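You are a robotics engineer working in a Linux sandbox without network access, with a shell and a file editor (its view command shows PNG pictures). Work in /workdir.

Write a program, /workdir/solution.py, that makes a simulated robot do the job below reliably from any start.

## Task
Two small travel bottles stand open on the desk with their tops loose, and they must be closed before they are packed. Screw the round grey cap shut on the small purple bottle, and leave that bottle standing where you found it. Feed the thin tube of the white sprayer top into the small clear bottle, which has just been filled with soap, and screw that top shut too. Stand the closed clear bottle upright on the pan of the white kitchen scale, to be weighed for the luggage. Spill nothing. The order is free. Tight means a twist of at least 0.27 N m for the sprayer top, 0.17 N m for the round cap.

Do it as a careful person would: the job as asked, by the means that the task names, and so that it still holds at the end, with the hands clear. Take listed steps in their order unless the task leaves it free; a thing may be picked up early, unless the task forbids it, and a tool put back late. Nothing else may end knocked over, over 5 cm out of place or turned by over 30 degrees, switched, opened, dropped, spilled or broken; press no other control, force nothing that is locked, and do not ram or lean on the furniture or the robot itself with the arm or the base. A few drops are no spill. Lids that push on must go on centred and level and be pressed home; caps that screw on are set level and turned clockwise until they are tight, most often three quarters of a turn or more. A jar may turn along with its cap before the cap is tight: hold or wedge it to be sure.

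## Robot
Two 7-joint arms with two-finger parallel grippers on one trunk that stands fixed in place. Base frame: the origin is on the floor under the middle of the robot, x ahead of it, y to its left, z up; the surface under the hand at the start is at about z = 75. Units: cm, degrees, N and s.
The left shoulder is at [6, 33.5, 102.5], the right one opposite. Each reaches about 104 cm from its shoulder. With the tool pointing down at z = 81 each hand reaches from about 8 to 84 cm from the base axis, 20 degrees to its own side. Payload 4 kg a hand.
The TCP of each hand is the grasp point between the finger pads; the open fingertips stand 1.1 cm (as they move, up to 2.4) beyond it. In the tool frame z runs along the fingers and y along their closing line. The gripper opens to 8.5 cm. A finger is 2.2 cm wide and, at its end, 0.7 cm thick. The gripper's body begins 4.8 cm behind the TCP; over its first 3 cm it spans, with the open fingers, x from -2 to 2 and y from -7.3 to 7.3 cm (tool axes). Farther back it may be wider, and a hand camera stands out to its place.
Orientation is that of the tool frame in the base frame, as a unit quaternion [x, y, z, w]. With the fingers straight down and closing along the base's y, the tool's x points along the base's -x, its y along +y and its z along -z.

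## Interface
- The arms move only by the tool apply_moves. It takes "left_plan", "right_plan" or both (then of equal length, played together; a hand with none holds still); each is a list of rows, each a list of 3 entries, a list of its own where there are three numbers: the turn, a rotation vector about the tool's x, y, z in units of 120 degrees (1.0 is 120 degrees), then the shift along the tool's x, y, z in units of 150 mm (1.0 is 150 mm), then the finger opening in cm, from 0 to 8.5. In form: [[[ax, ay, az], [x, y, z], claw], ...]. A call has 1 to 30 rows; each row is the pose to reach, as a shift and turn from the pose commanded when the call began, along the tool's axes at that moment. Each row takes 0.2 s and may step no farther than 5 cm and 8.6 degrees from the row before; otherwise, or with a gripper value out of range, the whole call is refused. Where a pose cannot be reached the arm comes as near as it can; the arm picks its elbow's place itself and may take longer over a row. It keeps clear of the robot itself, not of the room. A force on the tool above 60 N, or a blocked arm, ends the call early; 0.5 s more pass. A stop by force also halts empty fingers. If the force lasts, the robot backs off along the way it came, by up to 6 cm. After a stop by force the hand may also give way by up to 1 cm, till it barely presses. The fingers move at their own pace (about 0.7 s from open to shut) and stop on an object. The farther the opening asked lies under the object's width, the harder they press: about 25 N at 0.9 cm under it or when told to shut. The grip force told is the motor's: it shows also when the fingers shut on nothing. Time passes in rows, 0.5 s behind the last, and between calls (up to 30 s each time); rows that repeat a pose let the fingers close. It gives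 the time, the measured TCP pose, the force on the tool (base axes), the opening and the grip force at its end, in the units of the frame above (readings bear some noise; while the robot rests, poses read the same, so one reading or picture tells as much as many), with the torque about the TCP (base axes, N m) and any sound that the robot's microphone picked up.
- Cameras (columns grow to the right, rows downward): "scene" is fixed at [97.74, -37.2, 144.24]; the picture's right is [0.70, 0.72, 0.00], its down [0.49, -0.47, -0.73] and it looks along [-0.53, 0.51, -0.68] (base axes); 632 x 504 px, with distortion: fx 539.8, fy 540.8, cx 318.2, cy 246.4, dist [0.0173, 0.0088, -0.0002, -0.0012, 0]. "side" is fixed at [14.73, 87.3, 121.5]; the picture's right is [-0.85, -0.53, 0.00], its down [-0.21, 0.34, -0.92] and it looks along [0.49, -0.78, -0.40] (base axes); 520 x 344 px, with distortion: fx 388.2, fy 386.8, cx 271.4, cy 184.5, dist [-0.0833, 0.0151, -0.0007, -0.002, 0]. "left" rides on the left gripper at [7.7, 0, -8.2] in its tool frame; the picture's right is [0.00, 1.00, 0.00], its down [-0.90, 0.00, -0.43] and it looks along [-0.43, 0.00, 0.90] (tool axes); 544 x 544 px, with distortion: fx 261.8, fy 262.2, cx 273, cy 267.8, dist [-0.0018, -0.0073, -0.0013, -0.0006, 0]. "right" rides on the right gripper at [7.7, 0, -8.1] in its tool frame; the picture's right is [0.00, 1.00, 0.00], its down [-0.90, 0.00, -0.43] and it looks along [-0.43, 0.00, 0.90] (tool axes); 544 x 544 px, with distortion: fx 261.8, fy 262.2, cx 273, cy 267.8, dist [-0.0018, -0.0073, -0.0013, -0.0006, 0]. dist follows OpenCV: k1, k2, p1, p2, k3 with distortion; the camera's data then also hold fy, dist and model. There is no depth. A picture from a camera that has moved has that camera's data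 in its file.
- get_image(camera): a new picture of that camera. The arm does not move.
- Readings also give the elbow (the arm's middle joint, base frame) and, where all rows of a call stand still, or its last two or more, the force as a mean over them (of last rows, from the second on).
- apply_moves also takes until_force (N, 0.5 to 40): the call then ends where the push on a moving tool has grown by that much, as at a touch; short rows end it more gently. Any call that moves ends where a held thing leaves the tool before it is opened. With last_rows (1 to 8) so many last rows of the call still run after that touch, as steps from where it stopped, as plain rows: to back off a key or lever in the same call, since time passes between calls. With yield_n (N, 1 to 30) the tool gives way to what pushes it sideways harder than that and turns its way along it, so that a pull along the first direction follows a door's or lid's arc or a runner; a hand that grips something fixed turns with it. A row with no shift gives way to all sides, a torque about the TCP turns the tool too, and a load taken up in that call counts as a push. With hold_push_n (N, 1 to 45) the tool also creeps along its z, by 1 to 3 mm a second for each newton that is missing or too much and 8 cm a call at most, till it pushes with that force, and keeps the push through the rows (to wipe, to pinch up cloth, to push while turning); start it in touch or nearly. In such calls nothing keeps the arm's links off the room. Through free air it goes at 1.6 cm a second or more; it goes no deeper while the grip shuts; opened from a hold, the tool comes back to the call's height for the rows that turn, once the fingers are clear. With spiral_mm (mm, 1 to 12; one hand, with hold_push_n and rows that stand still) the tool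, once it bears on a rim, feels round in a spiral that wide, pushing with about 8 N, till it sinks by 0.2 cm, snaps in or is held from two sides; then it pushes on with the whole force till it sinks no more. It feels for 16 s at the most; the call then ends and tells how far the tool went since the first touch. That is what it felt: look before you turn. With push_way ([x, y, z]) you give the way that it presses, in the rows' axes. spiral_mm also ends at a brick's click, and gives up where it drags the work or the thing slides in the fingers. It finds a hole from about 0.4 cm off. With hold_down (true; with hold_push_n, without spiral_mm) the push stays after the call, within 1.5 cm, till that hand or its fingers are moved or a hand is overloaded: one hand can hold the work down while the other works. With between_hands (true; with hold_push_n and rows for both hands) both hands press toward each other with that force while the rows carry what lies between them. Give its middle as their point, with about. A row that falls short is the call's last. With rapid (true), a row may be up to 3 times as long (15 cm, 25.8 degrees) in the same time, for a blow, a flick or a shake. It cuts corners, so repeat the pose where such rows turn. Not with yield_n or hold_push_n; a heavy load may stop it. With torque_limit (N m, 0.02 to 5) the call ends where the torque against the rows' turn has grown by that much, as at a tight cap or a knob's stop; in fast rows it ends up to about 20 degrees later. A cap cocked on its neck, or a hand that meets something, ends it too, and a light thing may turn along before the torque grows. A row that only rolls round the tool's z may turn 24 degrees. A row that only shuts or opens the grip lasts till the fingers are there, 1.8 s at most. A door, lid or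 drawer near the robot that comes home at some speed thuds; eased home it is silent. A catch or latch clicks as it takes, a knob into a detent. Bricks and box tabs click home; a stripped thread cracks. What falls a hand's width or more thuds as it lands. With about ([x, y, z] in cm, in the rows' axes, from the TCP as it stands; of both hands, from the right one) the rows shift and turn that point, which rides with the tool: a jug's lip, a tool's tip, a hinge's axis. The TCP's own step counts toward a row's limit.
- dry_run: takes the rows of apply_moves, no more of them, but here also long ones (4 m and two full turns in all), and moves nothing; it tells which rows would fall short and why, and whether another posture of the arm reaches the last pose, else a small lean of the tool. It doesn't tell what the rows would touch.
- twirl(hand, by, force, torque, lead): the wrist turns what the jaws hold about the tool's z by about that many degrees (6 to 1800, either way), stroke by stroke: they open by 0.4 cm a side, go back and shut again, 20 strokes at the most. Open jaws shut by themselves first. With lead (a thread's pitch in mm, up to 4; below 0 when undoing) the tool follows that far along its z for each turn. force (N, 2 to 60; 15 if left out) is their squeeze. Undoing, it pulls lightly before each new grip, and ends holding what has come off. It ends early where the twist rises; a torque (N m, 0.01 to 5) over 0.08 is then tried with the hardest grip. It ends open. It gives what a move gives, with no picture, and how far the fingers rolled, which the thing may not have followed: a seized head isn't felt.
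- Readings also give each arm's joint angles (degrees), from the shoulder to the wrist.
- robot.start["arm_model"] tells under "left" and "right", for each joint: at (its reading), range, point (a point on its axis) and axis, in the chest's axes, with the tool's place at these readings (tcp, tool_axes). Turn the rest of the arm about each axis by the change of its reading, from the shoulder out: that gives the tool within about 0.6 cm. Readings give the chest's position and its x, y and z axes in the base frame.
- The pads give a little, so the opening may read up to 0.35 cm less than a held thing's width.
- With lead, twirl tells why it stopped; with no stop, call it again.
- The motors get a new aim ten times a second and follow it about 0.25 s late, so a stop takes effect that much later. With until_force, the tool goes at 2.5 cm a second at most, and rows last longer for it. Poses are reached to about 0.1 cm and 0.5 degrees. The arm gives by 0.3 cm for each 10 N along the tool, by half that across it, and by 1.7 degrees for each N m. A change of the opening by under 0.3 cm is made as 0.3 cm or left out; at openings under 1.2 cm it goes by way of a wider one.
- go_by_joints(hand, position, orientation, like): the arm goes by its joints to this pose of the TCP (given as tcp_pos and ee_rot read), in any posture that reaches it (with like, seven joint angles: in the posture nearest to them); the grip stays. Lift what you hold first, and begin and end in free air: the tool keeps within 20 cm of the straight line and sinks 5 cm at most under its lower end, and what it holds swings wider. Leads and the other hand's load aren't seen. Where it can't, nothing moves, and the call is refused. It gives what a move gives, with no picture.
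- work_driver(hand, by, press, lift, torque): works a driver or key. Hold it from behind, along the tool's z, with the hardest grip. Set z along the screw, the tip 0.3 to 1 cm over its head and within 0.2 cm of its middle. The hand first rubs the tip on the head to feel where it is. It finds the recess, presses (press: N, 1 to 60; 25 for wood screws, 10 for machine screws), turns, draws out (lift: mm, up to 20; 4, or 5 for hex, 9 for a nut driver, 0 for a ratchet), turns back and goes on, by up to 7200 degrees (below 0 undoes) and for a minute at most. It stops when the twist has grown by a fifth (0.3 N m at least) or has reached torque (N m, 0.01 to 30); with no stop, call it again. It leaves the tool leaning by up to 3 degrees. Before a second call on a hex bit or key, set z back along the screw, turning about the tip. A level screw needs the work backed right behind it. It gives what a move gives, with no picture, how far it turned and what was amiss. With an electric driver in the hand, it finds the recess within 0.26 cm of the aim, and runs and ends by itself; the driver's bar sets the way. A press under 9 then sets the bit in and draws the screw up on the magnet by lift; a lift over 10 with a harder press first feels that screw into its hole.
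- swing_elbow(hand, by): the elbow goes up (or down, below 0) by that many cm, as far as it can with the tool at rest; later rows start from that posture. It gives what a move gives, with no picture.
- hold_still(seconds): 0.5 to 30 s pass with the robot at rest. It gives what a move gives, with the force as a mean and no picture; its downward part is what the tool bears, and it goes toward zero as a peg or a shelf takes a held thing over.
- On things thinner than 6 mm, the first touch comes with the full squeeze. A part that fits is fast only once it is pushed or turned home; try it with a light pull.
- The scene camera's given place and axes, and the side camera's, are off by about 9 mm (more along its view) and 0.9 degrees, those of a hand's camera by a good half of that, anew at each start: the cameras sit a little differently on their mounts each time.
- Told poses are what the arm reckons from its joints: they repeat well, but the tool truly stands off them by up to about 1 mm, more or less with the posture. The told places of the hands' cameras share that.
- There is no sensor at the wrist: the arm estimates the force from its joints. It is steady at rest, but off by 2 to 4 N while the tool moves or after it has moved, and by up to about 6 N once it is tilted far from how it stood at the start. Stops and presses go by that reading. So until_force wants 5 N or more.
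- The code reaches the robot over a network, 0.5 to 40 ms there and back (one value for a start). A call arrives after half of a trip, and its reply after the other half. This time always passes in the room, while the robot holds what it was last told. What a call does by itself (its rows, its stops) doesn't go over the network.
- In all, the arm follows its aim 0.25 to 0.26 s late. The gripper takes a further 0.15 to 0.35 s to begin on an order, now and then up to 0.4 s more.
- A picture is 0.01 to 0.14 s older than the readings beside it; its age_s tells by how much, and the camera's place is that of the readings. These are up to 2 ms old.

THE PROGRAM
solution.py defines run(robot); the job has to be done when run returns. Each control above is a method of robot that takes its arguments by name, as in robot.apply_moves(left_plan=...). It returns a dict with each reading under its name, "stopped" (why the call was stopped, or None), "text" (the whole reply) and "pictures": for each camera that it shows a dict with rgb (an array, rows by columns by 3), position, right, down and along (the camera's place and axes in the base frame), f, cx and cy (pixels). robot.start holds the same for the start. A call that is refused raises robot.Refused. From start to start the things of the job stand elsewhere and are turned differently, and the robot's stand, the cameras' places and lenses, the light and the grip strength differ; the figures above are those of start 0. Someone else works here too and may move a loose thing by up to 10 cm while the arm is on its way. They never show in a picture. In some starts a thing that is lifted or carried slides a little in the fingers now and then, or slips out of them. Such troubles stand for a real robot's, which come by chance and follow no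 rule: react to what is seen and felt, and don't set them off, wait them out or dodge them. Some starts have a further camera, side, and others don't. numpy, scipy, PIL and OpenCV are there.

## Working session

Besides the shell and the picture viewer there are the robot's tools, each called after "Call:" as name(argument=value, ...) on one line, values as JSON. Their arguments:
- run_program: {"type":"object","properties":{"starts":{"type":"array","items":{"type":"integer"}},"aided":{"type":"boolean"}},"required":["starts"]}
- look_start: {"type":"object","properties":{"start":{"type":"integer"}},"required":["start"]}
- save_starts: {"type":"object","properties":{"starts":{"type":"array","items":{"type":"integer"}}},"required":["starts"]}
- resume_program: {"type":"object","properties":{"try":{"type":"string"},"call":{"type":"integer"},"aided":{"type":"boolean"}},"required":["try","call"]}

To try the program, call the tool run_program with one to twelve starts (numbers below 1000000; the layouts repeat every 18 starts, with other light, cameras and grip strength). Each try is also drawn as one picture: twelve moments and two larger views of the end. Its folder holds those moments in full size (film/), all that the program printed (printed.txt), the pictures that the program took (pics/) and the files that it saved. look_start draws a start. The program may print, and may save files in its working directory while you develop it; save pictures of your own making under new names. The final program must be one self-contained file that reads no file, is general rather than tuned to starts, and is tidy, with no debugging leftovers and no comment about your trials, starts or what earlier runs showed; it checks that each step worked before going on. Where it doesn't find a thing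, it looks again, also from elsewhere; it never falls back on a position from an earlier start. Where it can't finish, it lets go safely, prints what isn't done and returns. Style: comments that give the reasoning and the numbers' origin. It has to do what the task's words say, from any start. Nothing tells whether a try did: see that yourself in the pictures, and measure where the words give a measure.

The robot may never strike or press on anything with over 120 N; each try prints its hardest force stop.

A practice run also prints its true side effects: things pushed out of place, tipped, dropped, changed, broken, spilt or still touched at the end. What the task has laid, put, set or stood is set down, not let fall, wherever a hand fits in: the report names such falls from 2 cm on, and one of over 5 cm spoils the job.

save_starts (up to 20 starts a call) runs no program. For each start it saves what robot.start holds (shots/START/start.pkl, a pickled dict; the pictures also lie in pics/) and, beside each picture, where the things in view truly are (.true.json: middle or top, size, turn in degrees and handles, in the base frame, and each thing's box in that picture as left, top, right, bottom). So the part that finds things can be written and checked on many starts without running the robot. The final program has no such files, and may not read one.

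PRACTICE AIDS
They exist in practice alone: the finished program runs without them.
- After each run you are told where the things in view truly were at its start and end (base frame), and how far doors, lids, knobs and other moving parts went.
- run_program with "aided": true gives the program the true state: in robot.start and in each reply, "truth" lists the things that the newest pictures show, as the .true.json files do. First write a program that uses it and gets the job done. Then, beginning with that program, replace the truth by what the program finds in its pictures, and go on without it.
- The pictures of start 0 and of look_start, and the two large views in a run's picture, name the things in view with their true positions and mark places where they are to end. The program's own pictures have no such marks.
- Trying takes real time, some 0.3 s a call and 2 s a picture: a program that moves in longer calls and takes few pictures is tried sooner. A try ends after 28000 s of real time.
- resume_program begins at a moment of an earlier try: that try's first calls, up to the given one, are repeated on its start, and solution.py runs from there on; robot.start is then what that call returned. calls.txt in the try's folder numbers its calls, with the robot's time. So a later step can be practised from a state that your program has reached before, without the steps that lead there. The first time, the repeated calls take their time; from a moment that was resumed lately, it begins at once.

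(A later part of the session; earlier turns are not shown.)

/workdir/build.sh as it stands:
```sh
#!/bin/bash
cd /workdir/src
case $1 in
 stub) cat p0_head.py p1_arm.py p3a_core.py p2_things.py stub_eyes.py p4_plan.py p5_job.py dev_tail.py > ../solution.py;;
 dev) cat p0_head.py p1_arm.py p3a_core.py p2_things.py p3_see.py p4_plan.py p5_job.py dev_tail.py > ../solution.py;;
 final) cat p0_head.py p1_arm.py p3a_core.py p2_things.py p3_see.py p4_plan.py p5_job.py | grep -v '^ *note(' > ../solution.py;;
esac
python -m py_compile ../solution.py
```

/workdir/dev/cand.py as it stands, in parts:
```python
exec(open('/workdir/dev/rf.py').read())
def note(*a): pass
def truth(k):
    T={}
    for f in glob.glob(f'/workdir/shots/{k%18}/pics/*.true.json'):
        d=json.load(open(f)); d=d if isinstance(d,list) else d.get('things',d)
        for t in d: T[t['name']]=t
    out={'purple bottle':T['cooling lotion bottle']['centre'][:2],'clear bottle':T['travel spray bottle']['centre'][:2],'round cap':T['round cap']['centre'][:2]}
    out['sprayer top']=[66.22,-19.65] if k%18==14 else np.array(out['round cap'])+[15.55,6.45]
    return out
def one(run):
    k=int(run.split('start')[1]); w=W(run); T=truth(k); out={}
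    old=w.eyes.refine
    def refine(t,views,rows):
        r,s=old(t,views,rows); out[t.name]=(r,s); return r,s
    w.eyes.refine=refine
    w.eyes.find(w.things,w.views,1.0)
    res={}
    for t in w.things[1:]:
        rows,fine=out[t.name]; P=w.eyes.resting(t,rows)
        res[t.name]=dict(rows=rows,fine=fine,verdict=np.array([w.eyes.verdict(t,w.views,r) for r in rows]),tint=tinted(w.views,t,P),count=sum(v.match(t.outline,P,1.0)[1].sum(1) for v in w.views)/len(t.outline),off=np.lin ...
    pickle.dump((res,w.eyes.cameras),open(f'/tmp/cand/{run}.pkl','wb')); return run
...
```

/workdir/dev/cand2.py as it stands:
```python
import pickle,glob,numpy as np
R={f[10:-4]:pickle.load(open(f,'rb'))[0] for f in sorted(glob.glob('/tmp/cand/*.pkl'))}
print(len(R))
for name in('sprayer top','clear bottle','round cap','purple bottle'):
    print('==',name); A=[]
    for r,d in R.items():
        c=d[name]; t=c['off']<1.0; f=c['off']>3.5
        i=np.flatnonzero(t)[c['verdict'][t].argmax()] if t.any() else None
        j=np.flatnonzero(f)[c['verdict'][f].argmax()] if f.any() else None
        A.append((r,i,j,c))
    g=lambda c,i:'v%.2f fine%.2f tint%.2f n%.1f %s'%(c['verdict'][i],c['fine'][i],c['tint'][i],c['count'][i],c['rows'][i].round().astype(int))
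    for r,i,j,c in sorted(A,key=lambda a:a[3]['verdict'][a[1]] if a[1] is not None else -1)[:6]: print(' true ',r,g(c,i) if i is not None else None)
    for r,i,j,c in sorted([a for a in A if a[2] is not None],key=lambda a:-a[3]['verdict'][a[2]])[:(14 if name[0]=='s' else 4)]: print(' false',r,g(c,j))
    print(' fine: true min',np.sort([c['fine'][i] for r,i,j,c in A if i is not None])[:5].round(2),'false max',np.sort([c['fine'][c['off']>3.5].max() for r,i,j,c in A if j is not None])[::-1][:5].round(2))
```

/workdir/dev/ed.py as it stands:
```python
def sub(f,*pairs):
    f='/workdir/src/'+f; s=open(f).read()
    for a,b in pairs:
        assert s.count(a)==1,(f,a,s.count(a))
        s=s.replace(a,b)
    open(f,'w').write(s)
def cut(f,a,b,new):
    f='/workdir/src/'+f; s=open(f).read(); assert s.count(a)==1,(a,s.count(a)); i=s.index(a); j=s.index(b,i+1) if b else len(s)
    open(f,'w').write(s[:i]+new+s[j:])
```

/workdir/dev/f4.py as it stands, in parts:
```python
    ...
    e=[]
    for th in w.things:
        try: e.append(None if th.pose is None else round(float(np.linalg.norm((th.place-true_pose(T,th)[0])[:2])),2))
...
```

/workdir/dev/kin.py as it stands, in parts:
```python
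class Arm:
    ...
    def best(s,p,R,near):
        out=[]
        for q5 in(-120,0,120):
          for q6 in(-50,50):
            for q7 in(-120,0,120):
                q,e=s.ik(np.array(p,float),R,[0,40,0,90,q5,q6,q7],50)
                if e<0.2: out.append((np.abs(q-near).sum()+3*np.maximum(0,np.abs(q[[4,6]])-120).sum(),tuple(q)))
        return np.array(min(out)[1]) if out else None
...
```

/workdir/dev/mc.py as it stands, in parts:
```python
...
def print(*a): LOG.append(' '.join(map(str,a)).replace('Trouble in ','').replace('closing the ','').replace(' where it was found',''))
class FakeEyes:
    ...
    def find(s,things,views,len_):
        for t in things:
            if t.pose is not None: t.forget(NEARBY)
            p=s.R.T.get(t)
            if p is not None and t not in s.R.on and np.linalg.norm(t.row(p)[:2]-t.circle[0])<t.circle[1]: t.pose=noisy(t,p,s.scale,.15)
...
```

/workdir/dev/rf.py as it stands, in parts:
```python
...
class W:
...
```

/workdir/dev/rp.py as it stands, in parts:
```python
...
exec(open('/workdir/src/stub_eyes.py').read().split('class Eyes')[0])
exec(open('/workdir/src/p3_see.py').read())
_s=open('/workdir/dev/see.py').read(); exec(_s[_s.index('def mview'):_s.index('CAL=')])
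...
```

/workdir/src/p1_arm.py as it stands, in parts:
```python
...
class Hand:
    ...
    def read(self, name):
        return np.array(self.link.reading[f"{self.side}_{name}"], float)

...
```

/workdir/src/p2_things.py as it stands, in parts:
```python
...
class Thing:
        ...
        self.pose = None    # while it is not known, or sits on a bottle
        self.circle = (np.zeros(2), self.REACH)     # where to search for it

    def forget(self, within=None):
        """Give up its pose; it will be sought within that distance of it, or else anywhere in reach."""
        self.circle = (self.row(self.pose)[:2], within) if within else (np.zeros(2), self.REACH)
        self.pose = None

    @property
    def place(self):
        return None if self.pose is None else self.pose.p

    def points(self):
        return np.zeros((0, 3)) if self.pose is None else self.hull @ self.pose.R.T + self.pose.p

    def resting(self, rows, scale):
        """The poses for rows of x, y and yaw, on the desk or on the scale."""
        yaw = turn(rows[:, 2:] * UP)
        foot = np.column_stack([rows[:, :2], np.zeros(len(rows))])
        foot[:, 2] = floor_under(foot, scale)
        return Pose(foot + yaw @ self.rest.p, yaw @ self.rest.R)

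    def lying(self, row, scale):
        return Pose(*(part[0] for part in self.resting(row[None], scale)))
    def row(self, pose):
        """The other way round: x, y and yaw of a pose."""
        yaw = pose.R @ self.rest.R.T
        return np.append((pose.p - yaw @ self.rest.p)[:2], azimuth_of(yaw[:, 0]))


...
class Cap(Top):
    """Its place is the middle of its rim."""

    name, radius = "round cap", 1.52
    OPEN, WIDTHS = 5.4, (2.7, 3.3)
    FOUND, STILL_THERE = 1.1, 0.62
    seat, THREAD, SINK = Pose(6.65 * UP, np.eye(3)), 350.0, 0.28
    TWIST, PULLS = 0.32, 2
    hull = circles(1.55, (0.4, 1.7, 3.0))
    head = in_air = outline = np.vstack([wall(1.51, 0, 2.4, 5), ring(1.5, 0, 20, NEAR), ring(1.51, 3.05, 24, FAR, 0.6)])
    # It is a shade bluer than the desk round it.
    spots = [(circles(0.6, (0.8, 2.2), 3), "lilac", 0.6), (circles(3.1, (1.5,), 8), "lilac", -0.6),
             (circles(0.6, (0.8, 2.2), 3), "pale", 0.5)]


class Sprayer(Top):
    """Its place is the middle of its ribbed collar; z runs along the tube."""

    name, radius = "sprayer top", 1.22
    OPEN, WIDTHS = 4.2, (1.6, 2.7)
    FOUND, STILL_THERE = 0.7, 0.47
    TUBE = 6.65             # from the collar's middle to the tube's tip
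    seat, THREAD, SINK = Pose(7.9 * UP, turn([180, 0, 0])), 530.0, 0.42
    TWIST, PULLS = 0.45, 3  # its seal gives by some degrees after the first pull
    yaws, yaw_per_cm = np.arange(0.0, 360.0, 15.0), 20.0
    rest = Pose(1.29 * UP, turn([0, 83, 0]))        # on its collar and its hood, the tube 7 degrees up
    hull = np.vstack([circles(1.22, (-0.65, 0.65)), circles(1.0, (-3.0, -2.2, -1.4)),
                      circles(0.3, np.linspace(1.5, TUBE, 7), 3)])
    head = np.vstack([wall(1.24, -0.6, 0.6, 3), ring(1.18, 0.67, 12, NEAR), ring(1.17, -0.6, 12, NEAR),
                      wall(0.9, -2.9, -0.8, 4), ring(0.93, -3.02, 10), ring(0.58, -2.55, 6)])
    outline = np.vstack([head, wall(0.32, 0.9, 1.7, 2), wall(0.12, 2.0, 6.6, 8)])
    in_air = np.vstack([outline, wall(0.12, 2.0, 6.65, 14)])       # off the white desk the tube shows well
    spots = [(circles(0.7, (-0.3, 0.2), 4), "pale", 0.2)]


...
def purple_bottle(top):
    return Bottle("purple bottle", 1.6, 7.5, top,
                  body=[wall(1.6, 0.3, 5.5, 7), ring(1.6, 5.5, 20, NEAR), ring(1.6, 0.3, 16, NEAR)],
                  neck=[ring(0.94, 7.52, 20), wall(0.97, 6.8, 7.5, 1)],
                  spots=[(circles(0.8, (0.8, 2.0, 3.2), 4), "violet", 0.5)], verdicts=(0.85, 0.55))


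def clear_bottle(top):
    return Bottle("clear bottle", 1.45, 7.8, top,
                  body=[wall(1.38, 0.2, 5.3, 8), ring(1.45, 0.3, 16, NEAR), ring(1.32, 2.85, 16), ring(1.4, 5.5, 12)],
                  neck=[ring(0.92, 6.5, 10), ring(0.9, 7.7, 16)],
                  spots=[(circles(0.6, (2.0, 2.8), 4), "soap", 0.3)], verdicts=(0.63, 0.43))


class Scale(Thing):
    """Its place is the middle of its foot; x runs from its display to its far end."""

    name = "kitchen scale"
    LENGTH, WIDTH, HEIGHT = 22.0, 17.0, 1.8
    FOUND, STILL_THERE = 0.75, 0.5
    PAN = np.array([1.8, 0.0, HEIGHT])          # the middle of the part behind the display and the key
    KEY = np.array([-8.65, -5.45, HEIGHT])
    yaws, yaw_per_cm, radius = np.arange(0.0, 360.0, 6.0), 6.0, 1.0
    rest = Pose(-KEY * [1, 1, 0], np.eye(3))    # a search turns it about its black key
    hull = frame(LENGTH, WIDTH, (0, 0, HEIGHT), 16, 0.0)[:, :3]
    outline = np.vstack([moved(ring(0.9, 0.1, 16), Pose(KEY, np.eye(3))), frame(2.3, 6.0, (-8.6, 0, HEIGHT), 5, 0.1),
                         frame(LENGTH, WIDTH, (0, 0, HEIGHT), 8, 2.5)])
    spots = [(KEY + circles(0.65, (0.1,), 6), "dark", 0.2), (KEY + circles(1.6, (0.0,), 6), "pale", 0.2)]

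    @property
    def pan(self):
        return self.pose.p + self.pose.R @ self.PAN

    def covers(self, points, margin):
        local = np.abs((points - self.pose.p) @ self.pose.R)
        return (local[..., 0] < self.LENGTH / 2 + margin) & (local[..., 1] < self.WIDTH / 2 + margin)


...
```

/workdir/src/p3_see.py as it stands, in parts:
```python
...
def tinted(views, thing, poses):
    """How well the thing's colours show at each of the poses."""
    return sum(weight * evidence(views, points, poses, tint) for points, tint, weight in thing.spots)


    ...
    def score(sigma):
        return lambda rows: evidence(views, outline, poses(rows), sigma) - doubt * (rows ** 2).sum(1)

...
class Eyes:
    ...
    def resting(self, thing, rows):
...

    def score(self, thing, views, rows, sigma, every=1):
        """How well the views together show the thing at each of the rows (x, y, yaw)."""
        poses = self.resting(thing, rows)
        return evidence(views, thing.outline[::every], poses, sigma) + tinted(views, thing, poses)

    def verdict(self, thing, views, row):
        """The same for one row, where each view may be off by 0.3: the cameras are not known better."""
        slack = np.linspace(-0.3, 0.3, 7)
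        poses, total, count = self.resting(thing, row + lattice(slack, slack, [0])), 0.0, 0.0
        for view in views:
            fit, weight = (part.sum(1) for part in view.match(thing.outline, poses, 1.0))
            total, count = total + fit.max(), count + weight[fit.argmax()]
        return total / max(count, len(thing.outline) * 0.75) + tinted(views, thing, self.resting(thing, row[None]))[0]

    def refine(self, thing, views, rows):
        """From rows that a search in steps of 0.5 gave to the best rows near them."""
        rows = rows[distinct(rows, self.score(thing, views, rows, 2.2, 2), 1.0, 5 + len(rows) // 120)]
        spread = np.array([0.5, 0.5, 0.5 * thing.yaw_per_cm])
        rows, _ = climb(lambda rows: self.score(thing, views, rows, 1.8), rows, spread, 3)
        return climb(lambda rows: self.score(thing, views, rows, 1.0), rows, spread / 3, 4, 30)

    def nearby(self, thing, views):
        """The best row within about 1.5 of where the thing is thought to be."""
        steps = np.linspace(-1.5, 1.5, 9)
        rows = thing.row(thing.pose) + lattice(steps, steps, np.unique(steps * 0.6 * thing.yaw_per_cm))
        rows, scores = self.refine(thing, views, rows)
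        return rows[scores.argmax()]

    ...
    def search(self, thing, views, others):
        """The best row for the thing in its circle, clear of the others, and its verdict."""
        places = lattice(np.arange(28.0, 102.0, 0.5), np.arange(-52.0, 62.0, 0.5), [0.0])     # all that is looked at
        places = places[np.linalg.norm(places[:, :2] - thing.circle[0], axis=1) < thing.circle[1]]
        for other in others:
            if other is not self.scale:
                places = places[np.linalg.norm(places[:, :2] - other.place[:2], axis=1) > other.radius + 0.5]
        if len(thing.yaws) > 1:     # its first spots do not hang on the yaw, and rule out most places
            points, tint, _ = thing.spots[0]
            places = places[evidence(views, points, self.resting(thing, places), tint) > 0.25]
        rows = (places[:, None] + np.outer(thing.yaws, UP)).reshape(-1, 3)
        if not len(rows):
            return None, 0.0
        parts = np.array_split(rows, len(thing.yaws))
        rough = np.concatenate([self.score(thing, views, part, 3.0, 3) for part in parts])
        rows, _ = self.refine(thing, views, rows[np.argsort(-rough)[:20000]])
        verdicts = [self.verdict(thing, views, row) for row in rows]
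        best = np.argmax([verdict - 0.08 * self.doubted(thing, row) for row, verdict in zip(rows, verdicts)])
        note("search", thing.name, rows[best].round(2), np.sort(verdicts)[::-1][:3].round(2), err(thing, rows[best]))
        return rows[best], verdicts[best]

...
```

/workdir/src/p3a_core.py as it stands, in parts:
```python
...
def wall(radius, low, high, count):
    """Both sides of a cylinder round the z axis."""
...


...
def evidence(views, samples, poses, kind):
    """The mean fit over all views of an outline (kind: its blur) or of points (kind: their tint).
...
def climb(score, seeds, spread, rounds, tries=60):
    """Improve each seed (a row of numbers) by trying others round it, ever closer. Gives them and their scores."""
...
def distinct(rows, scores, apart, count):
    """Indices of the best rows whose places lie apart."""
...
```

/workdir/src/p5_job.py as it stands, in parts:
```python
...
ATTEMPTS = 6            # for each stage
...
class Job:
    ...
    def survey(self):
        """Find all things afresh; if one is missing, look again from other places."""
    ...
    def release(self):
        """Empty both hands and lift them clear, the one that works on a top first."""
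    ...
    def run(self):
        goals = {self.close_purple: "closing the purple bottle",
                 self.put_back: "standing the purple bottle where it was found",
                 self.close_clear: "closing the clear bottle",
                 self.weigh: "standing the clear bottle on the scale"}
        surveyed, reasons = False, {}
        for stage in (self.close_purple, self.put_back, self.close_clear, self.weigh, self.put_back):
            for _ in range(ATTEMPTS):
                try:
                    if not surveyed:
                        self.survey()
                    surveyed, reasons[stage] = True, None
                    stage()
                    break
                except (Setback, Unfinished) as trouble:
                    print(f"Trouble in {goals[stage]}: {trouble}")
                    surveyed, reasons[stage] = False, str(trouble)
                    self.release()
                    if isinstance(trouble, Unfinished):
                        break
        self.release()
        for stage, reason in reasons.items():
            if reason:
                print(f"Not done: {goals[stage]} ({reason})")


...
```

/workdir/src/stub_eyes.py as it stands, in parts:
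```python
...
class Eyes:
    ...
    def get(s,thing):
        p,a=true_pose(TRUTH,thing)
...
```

```bash
cd /workdir; python - <<'E'
import sys
sys.path.insert(0,'/workdir/dev')
from ed import *
sub('p2_things.py',
('''    @property
    def place(self):
''','''    @property
    def sketch(self):
        """The part of its outline by which a search shortlists places."""
        return self.outline

    @property
    def place(self):
'''),
('''    outline = np.vstack([head, wall(0.32, 0.9, 1.7, 2), wall(0.12, 2.0, 6.6, 8)])
''','''    sketch = np.vstack([head, wall(0.32, 0.9, 1.7, 2)])     # without the tube, which any straight edge resembles
    outline = np.vstack([sketch, wall(0.12, 2.0, 6.6, 8)])
'''))
sub('p3_see.py',
('''    def score(self, thing, views, rows, sigma, every=1):
        """How well the views together show the thing at each of the rows (x, y, yaw)."""
        poses = self.resting(thing, rows)
        return evidence(views, thing.outline[::every], poses, sigma) + tinted(views, thing, poses)

    def verdict(self, thing, views, row):
        """The same for one row, where each view may be off by 0.3: the cameras are not known better."""
''','''    def score(self, thing, views, rows, outline, sigma):
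        """How well the views together show the thing with that outline at each of the rows (x, y, yaw)."""
        poses = self.resting(thing, rows)
        return evidence(views, outline, poses, sigma) + tinted(views, thing, poses)

    def verdict(self, thing, views, row, luck=0.0):
        """The same for one row, where each view may be off by 0.3: the cameras are not known better.

        luck is what a wrong place may gain by chance in one view; over more views it evens out.
        """
'''),
('''        return total / max(count, len(thing.outline) * 0.75) + tinted(views, thing, self.resting(thing, row[None]))[0]

    def refine(self, thing, views, rows):
        """From rows that a search in steps of 0.5 gave to the best rows near them."""
        rows = rows[distinct(rows, self.score(thing, views, rows, 2.2, 2), 1.0, 5 + len(rows) // 120)]
        spread = np.array([0.5, 0.5, 0.5 * thing.yaw_per_cm])
        rows, _ = climb(lambda rows: self.score(thing, views, rows, 1.8), rows, spread, 3)
        return climb(lambda rows: self.score(thing, views, rows, 1.0), rows, spread / 3, 4, 30)
''','''        size, colours = len(thing.outline), tinted(views, thing, self.resting(thing, row[None]))[0]
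        return (total - luck * size) / max(count, 0.75 * size) + colours

    def refine(self, thing, views, rows, sketch):
        """From rows in steps of 0.5 to the best rows near those that the sketch fits best."""
        rows = rows[distinct(rows, self.score(thing, views, rows, sketch[::2], 2.2), 1.0, 5 + len(rows) // 120)]
        spread = np.array([0.5, 0.5, 0.5 * thing.yaw_per_cm])
        rows, _ = climb(lambda rows: self.score(thing, views, rows, thing.outline, 1.8), rows, spread, 3)
        return climb(lambda rows: self.score(thing, views, rows, thing.outline, 1.0), rows, spread / 3, 4, 30)
'''),
('rows, scores = self.refine(thing, views, rows)','rows, scores = self.refine(thing, views, rows, thing.outline)'),
('self.score(thing, views, part, 3.0, 3)','self.score(thing, views, part, thing.sketch[::3], 3.0)'),
('rows[np.argsort(-rough)[:20000]])','rows[np.argsort(-rough)[:20000]], thing.sketch)'),
('verdicts = [self.verdict(thing, views, row) for row in rows]','verdicts = [self.verdict(thing, views, row, luck=0.25) for row in rows]'),
)
sub('p5_job.py',
('''            for _ in range(ATTEMPTS):
                try:
                    if not surveyed:
                        self.survey()
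                    surveyed, reasons[stage] = True, None
                    stage()
                    break
                except (Setback, Unfinished) as trouble:
                    print(f"Trouble in {goals[stage]}: {trouble}")
                    surveyed, reasons[stage] = False, str(trouble)
                    self.release()
                    if isinstance(trouble, Unfinished):
                        break
''','''            for _ in range(ATTEMPTS):
                before = reasons.get(stage)
                try:
                    if not surveyed:
                        self.survey()
                    surveyed, reasons[stage] = True, None
                    stage()
                    break
                except (Setback, Unfinished) as trouble:
                    print(f"Trouble in {goals[stage]}: {trouble}")
                    surveyed, reasons[stage] = False, str(trouble)
                    self.release()
                    if isinstance(trouble, Unfinished) and str(trouble) == before:     # a fresh look has not helped
                        break
'''))
s=open('/workdir/dev/cand.py').read()
s=s.replace("def refine(t,views,rows):\n        r,s=old(t,views,rows)","def refine(t,views,rows,k):\n        r,s=old(t,views,rows,k)").replace("w.eyes.verdict(t,w.views,r) for","w.eyes.verdict(t,w.views,r,.25) for").replace("w.things[1:]:","w.things:").replace("    return out\ndef one","    out['kitchen scale']=np.array(T['kitchen scale pan']['top'][:2])-[10.45,5.45]\n    return out\ndef one").replace('/tmp/cand','/tmp/candb')
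open('/workdir/dev/cand.py','w').write(s)
s=open('/workdir/dev/cand2.py').read().replace("f[10:-4]","f[11:-4]").replace('/tmp/cand','/tmp/candb').replace("'purple bottle'):","'purple bottle','kitchen scale'):").replace("14 if","6 if")
open('/workdir/dev/cand2.py','w').write(s)
E
nohup python dev/cand.py 025,028,029,030,031,033,034,035,036 > /tmp/cand.log 2>&1 &
sleep 570; tail -c 200 /tmp/cand.log
```

```text
start63 029_start68 030_start54 030_start55 030_start56 030_start60 030_start64 030_start69 031_start64 033_start100003 033_start250011 033_start400014 033_start555555 033_start700001 033_start812345 
```

```bash
cd /workdir; for i in $(seq 55); do pgrep -f dev/cand.py >/dev/null || break; sleep 10; done; tail -c 100 /tmp/cand.log; python dev/cand2.py
```

```text
t81 035_start82 035_start83 036_start84 036_start85 036_start86 036_start87 036_start88 036_start89 58
== sprayer top
 true  036_start86 v0.55 fine0.47 tint0.17 n3.4 [ 66 -20 201]
 true  025_start50 v0.58 fine0.47 tint0.17 n3.5 [ 66 -19 200]
 true  033_start930002 v0.61 fine0.51 tint0.18 n3.9 [ 66 -19 199]
 true  025_start40 v0.63 fine0.56 tint0.17 n4.1 [ 62 -10  51]
 true  029_start68 v0.63 fine0.50 tint0.17 n3.7 [ 66 -19 199]
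 true  036_start84 v0.74 fine0.62 tint0.16 n4.6 [62 -1 58]
 false 030_start54 v0.51 fine0.57 tint0.13 n0.7 [ 69  49 267]
 false 033_start400014 v0.50 fine0.56 tint0.12 n0.7 [ 69  50 267]
 false 033_start999999 v0.50 fine0.51 tint0.15 n1.4 [ 45 -36  88]
 false 029_start58 v0.50 fine0.47 tint0.17 n4.3 [ 60  11 187]
 false 033_start930002 v0.48 fine0.44 tint0.18 n5.2 [ 65   1 176]
 false 033_start250011 v0.47 fine0.51 tint0.15 n1.5 [ 45 -36  90]
 fine: true min [0.47 0.47 0.5  0.5  0.51] false max [0.57 0.56 0.52 0.51 0.51]
== clear bottle
 true  025_start45 v0.63 fine0.56 tint0.24 n0.8 [91  2  0]
 true  030_start55 v0.66 fine0.64 tint0.24 n2.7 [86 -8  0]
 true  030_start64 v0.67 fine0.59 tint0.16 n2.7 [79 -7  0]
 true  029_start51 v0.68 fine0.61 tint0.25 n2.6 [ 87 -11   0]
 true  030_start69 v0.68 fine0.61 tint0.24 n2.5 [ 87 -11   0]
 true  036_start87 v0.68 fine0.64 tint0.25 n2.6 [ 87 -11   0]
 false 035_start83 v0.47 fine0.46 tint0.27 n4.1 [43  0  0]
 false 028_start67 v0.47 fine0.47 tint0.27 n3.9 [43  0  0]
 false 025_start49 v0.46 fine0.45 tint0.27 n3.8 [43  0  0]
 false 030_start69 v0.46 fine0.46 tint0.26 n3.8 [43  0  0]
 fine: true min [0.54 0.56 0.56 0.58 0.58] false max [0.47 0.46 0.46 0.46 0.45]
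== round cap
 true  030_start60 v1.14 fine0.95 tint0.74 n3.2 [ 57 -12   0]
 true  029_start53 v1.15 fine1.04 tint0.78 n4.0 [ 52 -12   0]
 true  025_start48 v1.17 fine0.92 tint0.72 n3.0 [47 -7  0]
 true  035_start81 v1.18 fine1.02 tint0.79 n3.5 [ 57 -12   0]
 true  035_start79 v1.18 fine1.06 tint0.74 n3.7 [52 -7  0]
 true  025_start44 v1.20 fine1.02 tint0.77 n3.3 [ 57 -12   0]
 false 029_start58 v0.91 fine0.81 tint0.39 n0.9 [83 30  0]
 false 034_start76 v0.86 fine0.79 tint0.37 n0.9 [83 30  0]
 false 029_start57 v0.79 fine0.78 tint0.54 n2.4 [42 -8  0]
 false 025_start40 v0.78 fine0.73 tint0.33 n0.8 [83 30  0]
 fine: true min [0.92 0.95 1.   1.02 1.02] false max [0.81 0.79 0.78 0.74 0.74]
== purple bottle
 true  031_start64 v0.88 fine0.81 tint0.20 n1.5 [ 58 -32   0]
 true  030_start64 v0.89 fine0.81 tint0.20 n1.5 [ 58 -32   0]
 true  025_start49 v1.03 fine0.75 tint0.23 n2.0 [67 28  0]
 true  036_start85 v1.03 fine0.92 tint0.25 n1.9 [67 28  0]
 true  036_start86 v1.03 fine0.78 tint0.20 n2.4 [ 63 -18   0]
 true  025_start50 v1.03 fine0.80 tint0.25 n2.5 [ 63 -18   0]
 false 025_start35 v0.65 fine0.52 tint0.00 n2.1 [75 -6  0]
 false 033_start700001 v0.64 fine0.47 tint0.00 n2.0 [74 -6  0]
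 false 035_start82 v0.63 fine0.52 tint0.00 n2.2 [79 -8  0]
 false 029_start58 v0.62 fine0.51 tint0.00 n3.9 [70 -6  0]
 fine: true min [0.6  0.64 0.64 0.65 0.68] false max [0.53 0.52 0.52 0.52 0.52]
== kitchen scale
 true  025_start40 v0.97 fine0.72 tint0.26 n4.6 [44 -4  0]
 true  030_start56 v0.97 fine0.85 tint0.27 n5.3 [49 11 -2]
 true  034_start72 v1.01 fine0.85 tint0.31 n1.5 [49 42  1]
 true  025_start49 v1.04 fine0.84 tint0.28 n2.0 [54 35  0]
 true  025_start36 v1.06 fine0.96 tint0.31 n1.4 [49 42  1]
 true  025_start39 v1.07 fine0.83 tint0.27 n5.2 [49  0  1]
 false 029_start51 v0.72 fine0.61 tint0.14 n1.6 [ 94  19 180]
 false 036_start87 v0.63 fine0.49 tint0.08 n1.4 [ 93  18 181]
 false 030_start69 v0.63 fine0.39 tint0.00 n1.2 [ 94  19 180]
 false 028_start65 v0.61 fine0.55 tint0.25 n4.6 [ 75  16 180]
 fine: true min [0.72 0.83 0.83 0.84 0.85] false max [0.63 0.62 0.61 0.61 0.6 ]
```

```bash
cd /workdir; python - <<'E'
import sys
sys.path.insert(0,'/workdir/dev')
from ed import *
sub('p2_things.py',
('FOUND, STILL_THERE = 1.1, 0.62','FOUND, STILL_THERE = 1.05, 0.62'),
('FOUND, STILL_THERE = 0.7, 0.47','FOUND, STILL_THERE = 0.62, 0.47'),
('verdicts=(0.85, 0.55)','verdicts=(0.78, 0.55)'),
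('verdicts=(0.63, 0.43)','verdicts=(0.58, 0.43)'),
('FOUND, STILL_THERE = 0.75, 0.5','FOUND, STILL_THERE = 0.8, 0.5'))
E
./build.sh final; python dev/unused.py; ./build.sh dev
cat > /tmp/t.py <<'E'
exec(open('/workdir/dev/rf.py').read())
w=W('036_start86',26); w.eyes.find(w.things,w.views,.85); print([t.name for t in w.things if t.pose is None])
E
python /tmp/t.py; timeout 400 python dev/mc.py plain 400 440
```

```text
1875 lines
search kitchen scale [49.35  4.92 -0.73] [1.19 0.52 0.5 ] 
search purple bottle [ 62.56 -18.02   0.  ] [1.21 1.17 1.16] 
search clear bottle [ 74.67 -29.13   0.  ] [0.85 0.85 0.84] 
search sprayer top [ 66.37 -19.8  201.67] [0.61 0.5  0.5 ] 
search round cap [ 51.72 -16.98   0.  ] [1.38 1.33 1.32] 
[]
40 of 40
```

Call:
run_program(starts=[86,104,122,140], aided=true)

```text
start 86: the program ran to its end; ended at 520 s after 235 calls; force stops 0; side effects: none; picture: runs/038_start86/film.png
truly, at the start (base frame, cm): cooling lotion bottle middle [62.7, -18.2, 78.7], turned -78.0 degrees; travel spray bottle middle [74.6, -29.0, 78.9], turned -109.0 degrees; kitchen scale pan top [59.8, 10.1, 76.8], turned -90.0 degrees; kitchen scale tare button middle [49.4, 4.6, 76.9], slid to -0.0 (shut 0.0, open 0.2); kitchen scale middle [58.0, 10.1, 75.9], turned -90.0 degrees; round cap middle [52.0, -17.0, 76.5], turned -90.0 degrees; sprayer top middle [63.7, -20.6, 76.5], turned -67.0 degrees
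truly, at the end (base frame, cm): cooling lotion bottle middle [62.7, -18.1, 78.7], turned -75.0 degrees; travel spray bottle middle [59.8, 10.3, 80.7], turned -118.0 degrees; kitchen scale pan top [59.8, 10.1, 76.8], turned -90.0 degrees; kitchen scale tare button middle [49.4, 4.6, 76.9], slid to -0.0 (shut 0.0, open 0.2); clear sprayer hood middle [59.8, 10.3, 86.1], turned 69.0 degrees; sprayer button middle [59.8, 10.3, 86.3], slid to -0.0 (shut 0.0, open 0.4); sprayer top middle [59.8, 10.3, 81.6], turned 69.0 degrees; kitchen scale middle [58.0, 10.1, 75.9], turned -90.0 degrees; round cap middle [62.7, -18.1, 82.9], turned 32.0 degrees; right desk drawer middle [59.0, -10.3, 64.9], slid to 0.0 (shut 0.0, open 35.0); crumpled tissue middle [82.2, 21.9, 75.7], its own corners [[75.5, 23.2, 76.0], [80.8, 15.4, 75.8], [88.8, 19.9, 75.6], [85.3, 28.6, 75.5]], 74% lying open
truly, parts that move: kitchen scale tare button slides from 0 (shut) to 2 (open) mm: -0 at the start, -0 to -0 on the way, -0 at the end; sprayer button slides from 0 (shut) to 4 (open) mm: -0 at the start, -0 to -0 on the way, -0 at the end; left desk drawer slides from 0 (shut) to 350 (open) mm: 0 at the start, 0 to 0 on the way, 0 at the end; laptop lid turns from 0 (shut) to 135 (open) degrees: -0 at the start, -0 to -0 on the way, -0 at the end; right desk drawer slides from 0 (shut) to 350 (open) mm: 0 at the start, 0 to 0 on the way, 0 at the end; hand soap pump slides from 0 (shut) to 13 (open) mm: -0 at the start, -0 to -0 on the way, -0 at the end

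start 104: the program ran to its end; ended at 485 s after 244 calls; force stops 0; side effects: none; picture: runs/038_start104/film.png
truly, at the start (base frame, cm): cooling lotion bottle middle [62.7, -18.2, 78.7], turned -78.0 degrees; travel spray bottle middle [74.6, -29.0, 78.9], turned -109.0 degrees; kitchen scale pan top [59.8, 10.1, 76.8], turned -90.0 degrees; kitchen scale tare button middle [49.4, 4.6, 76.9], slid to -0.0 (shut 0.0, open 0.2); kitchen scale middle [58.0, 10.1, 75.9], turned -90.0 degrees; sprayer top middle [63.7, -20.6, 76.5], turned -67.0 degrees; round cap middle [52.0, -17.0, 76.5], turned -90.0 degrees; sprayer button middle [68.1, -19.0, 76.1], slid to -0.0 (shut 0.0, open 0.4); clear sprayer hood middle [68.0, -19.0, 76.1], turned -67.0 degrees; hand soap pump middle [92.6, -28.6, 93.7], slid to -0.0 (shut 0.0, open 1.3); hand soap bottle collar middle [93.4, -29.3, 83.6], turned -132.0 degrees
truly, at the end (base frame, cm): cooling lotion bottle middle [62.8, -18.1, 78.7], turned -83.0 degrees; travel spray bottle middle [59.8, 10.0, 80.7], turned -116.0 degrees; kitchen scale pan top [59.8, 10.1, 76.8], turned -90.0 degrees; kitchen scale tare button middle [49.4, 4.6, 76.9], slid to -0.0 (shut 0.0, open 0.2); clear sprayer hood middle [59.8, 10.0, 86.1], turned 82.0 degrees; sprayer button middle [59.8, 10.0, 86.3], slid to -0.0 (shut 0.0, open 0.4); sprayer top middle [59.8, 10.0, 81.6], turned 82.0 degrees; kitchen scale middle [58.0, 10.1, 75.9], turned -90.0 degrees; round cap middle [62.8, -18.1, 82.9], turned 20.0 degrees; crumpled tissue middle [82.2, 21.9, 75.7], its own corners [[75.5, 23.2, 76.0], [80.8, 15.4, 75.8], [88.8, 19.9, 75.6], [85.3, 28.6, 75.5]], 74% lying open
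truly, parts that move: kitchen scale tare button slides from 0 (shut) to 2 (open) mm: -0 at the start, -0 to -0 on the way, -0 at the end; sprayer button slides from 0 (shut) to 4 (open) mm: -0 at the start, -0 to -0 on the way, -0 at the end; hand soap pump slides from 0 (shut) to 13 (open) mm: -0 at the start, -0 to -0 on the way, -0 at the end; laptop lid turns from 0 (shut) to 135 (open) degrees: -0 at the start, -0 to -0 on the way, -0 at the end

start 122: the program ran to its end; ended at 559 s after 284 calls; force stops 0; side effects: none; picture: runs/038_start122/film.png
truly, at the start (base frame, cm): cooling lotion bottle middle [62.7, -18.2, 78.7], turned -78.0 degrees; travel spray bottle middle [74.6, -29.0, 78.9], turned -109.0 degrees; kitchen scale pan top [59.8, 10.1, 76.8], turned -90.0 degrees; kitchen scale tare button middle [49.4, 4.6, 76.9], slid to -0.0 (shut 0.0, open 0.2); kitchen scale middle [58.0, 10.1, 75.9], turned -90.0 degrees; round cap middle [52.0, -17.0, 76.5], turned -90.0 degrees; sprayer top middle [63.7, -20.6, 76.5], turned -67.0 degrees; sprayer button middle [68.1, -19.0, 76.1], slid to -0.0 (shut 0.0, open 0.4); clear sprayer hood middle [68.0, -19.0, 76.1], turned -67.0 degrees
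truly, at the end (base frame, cm): cooling lotion bottle middle [62.7, -18.1, 78.7], turned -72.0 degrees; travel spray bottle middle [59.8, 10.3, 80.7], turned -116.0 degrees; kitchen scale pan top [59.8, 10.1, 76.8], turned -90.0 degrees; kitchen scale tare button middle [49.4, 4.6, 76.9], slid to -0.0 (shut 0.0, open 0.2); clear sprayer hood middle [59.8, 10.3, 86.1], turned 127.0 degrees; sprayer button middle [59.8, 10.3, 86.3], slid to -0.0 (shut 0.0, open 0.4); sprayer top middle [59.8, 10.3, 81.6], turned 127.0 degrees; kitchen scale middle [58.0, 10.1, 75.9], turned -90.0 degrees; round cap middle [62.7, -18.1, 82.9], turned 28.0 degrees; crumpled tissue middle [82.2, 21.9, 75.7], its own corners [[75.5, 23.2, 76.0], [80.8, 15.4, 75.8], [88.8, 19.9, 75.6], [85.3, 28.6, 75.5]], 74% lying open
truly, parts that move: kitchen scale tare button slides from 0 (shut) to 2 (open) mm: -0 at the start, -0 to -0 on the way, -0 at the end; sprayer button slides from 0 (shut) to 4 (open) mm: -0 at the start, -0 to -0 on the way, -0 at the end; laptop lid turns from 0 (shut) to 135 (open) degrees: -0 at the start, -0 to -0 on the way, -0 at the end; right desk drawer slides from 0 (shut) to 350 (open) mm: 0 at the start, 0 to 0 on the way, 0 at the end; hand soap pump slides from 0 (shut) to 13 (open) mm: -0 at the start, -0 to -0 on the way, -0 at the end; left desk drawer slides from 0 (shut) to 350 (open) mm: 0 at the start, 0 to 0 on the way, 0 at the end

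start 140: the program ran to its end; ended at 559 s after 271 calls; force stops 0; side effects: none; picture: runs/038_start140/film.png
truly, at the start (base frame, cm): cooling lotion bottle middle [62.7, -18.2, 78.7], turned -78.0 degrees; travel spray bottle middle [74.6, -29.0, 78.9], turned -109.0 degrees; kitchen scale pan top [59.8, 10.1, 76.8], turned -90.0 degrees; kitchen scale tare button middle [49.4, 4.6, 76.9], slid to -0.0 (shut 0.0, open 0.2); round cap middle [52.0, -17.0, 76.5], turned -90.0 degrees; kitchen scale middle [58.0, 10.1, 75.9], turned -90.0 degrees; sprayer top middle [63.7, -20.6, 76.5], turned -67.0 degrees; sprayer button middle [68.1, -19.0, 76.1], slid to -0.0 (shut 0.0, open 0.4); clear sprayer hood middle [68.0, -19.0, 76.1], turned -67.0 degrees
truly, at the end (base frame, cm): cooling lotion bottle middle [62.9, -18.1, 78.7], turned -78.0 degrees; travel spray bottle middle [59.6, 10.3, 80.7], turned -117.0 degrees; kitchen scale pan top [59.8, 10.1, 76.8], turned -90.0 degrees; kitchen scale tare button middle [49.4, 4.6, 76.9], slid to -0.0 (shut 0.0, open 0.2); clear sprayer hood middle [59.6, 10.3, 86.1], turned 84.0 degrees; sprayer button middle [59.6, 10.3, 86.3], slid to -0.0 (shut 0.0, open 0.4); sprayer top middle [59.6, 10.3, 81.6], turned 84.0 degrees; kitchen scale middle [58.0, 10.1, 75.9], turned -90.0 degrees; round cap middle [62.9, -18.1, 82.9], turned 28.0 degrees; crumpled tissue middle [82.2, 21.9, 75.7], its own corners [[75.5, 23.2, 76.0], [80.8, 15.4, 75.8], [88.8, 19.9, 75.6], [85.3, 28.6, 75.5]], 74% lying open
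truly, parts that move: kitchen scale tare button slides from 0 (shut) to 2 (open) mm: -0 at the start, -0 to -0 on the way, -0 at the end; sprayer button slides from 0 (shut) to 4 (open) mm: -0 at the start, -0 to -0 on the way, -0 at the end; right desk drawer slides from 0 (shut) to 350 (open) mm: 0 at the start, 0 to 0 on the way, 0 at the end; left desk drawer slides from 0 (shut) to 350 (open) mm: 0 at the start, 0 to 0 on the way, 0 at the end; laptop lid turns from 0 (shut) to 135 (open) degrees: -0 at the start, -0 to -0 on the way, -0 at the end; hand soap pump slides from 0 (shut) to 13 (open) mm: -0 at the start, -0 to -0 on the way, -0 at the end
```

```bash
cd /workdir; ./build.sh final; python dev/unused.py; wc -l solution.py; cp solution.py dev/final_v5.py; grep -h "WATCH\|^##\|^search sp" runs/038*/log.txt | head -60; ls runs | tail -5
```

```text
1875 lines
1874 solution.py
search sprayer top [ 66.24 -19.72 200.24] [0.68 0.68 0.49] err [ 0.01 -0.08] 0
   WATCH clear sprayer hood in None [ 68.  -19.   76.1] -> [ 58.5 -30.9  76.1] tilt 97 yaw 53.0
   WATCH clear sprayer hood in None [59.8 10.5 87.6] -> [59.8 10.  86.1] tilt 0 yaw 82.0
search sprayer top [ 66.32 -19.61 199.01] [0.59 0.46 0.45] err [0.09 0.04] -1
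search sprayer top [ 66.31 -19.64 199.05] [0.65 0.51 0.51] err [0.09 0.01] -1
   WATCH clear sprayer hood in None [ 68.  -19.   76.1] -> [ 58.9 -30.7  76.1] tilt 97 yaw 52.0
   WATCH clear sprayer hood in None [59.9 10.2 87.9] -> [59.8 10.3 86.1] tilt 0 yaw 127.0
search sprayer top [ 66.06 -19.73 200.43] [0.58 0.46 0.46] err [-0.16 -0.08] 0
search sprayer top [ 66.09 -19.76 201.  ] [0.64 0.59 0.58] err [-0.14 -0.11] 1
   WATCH clear sprayer hood in None [ 68.  -19.   76.1] -> [ 58.8 -30.8  76.1] tilt 97 yaw 54.0
   WATCH clear sprayer hood in None [59.7 10.4 87.7] -> [59.6 10.3 86.1] tilt 0 yaw 84.0
search sprayer top [ 66.18 -19.51 199.2 ] [0.63 0.48 0.45] err [-0.05  0.14] -1
   WATCH clear sprayer hood in None [ 68.  -19.   76.1] -> [ 58.5 -30.8  76.1] tilt 96 yaw 54.0
   WATCH clear sprayer hood in None [59.8 10.5 87.7] -> [59.8 10.3 86.1] tilt 0 yaw 69.0
036_start89
038_start104
038_start122
038_start140
038_start86
```

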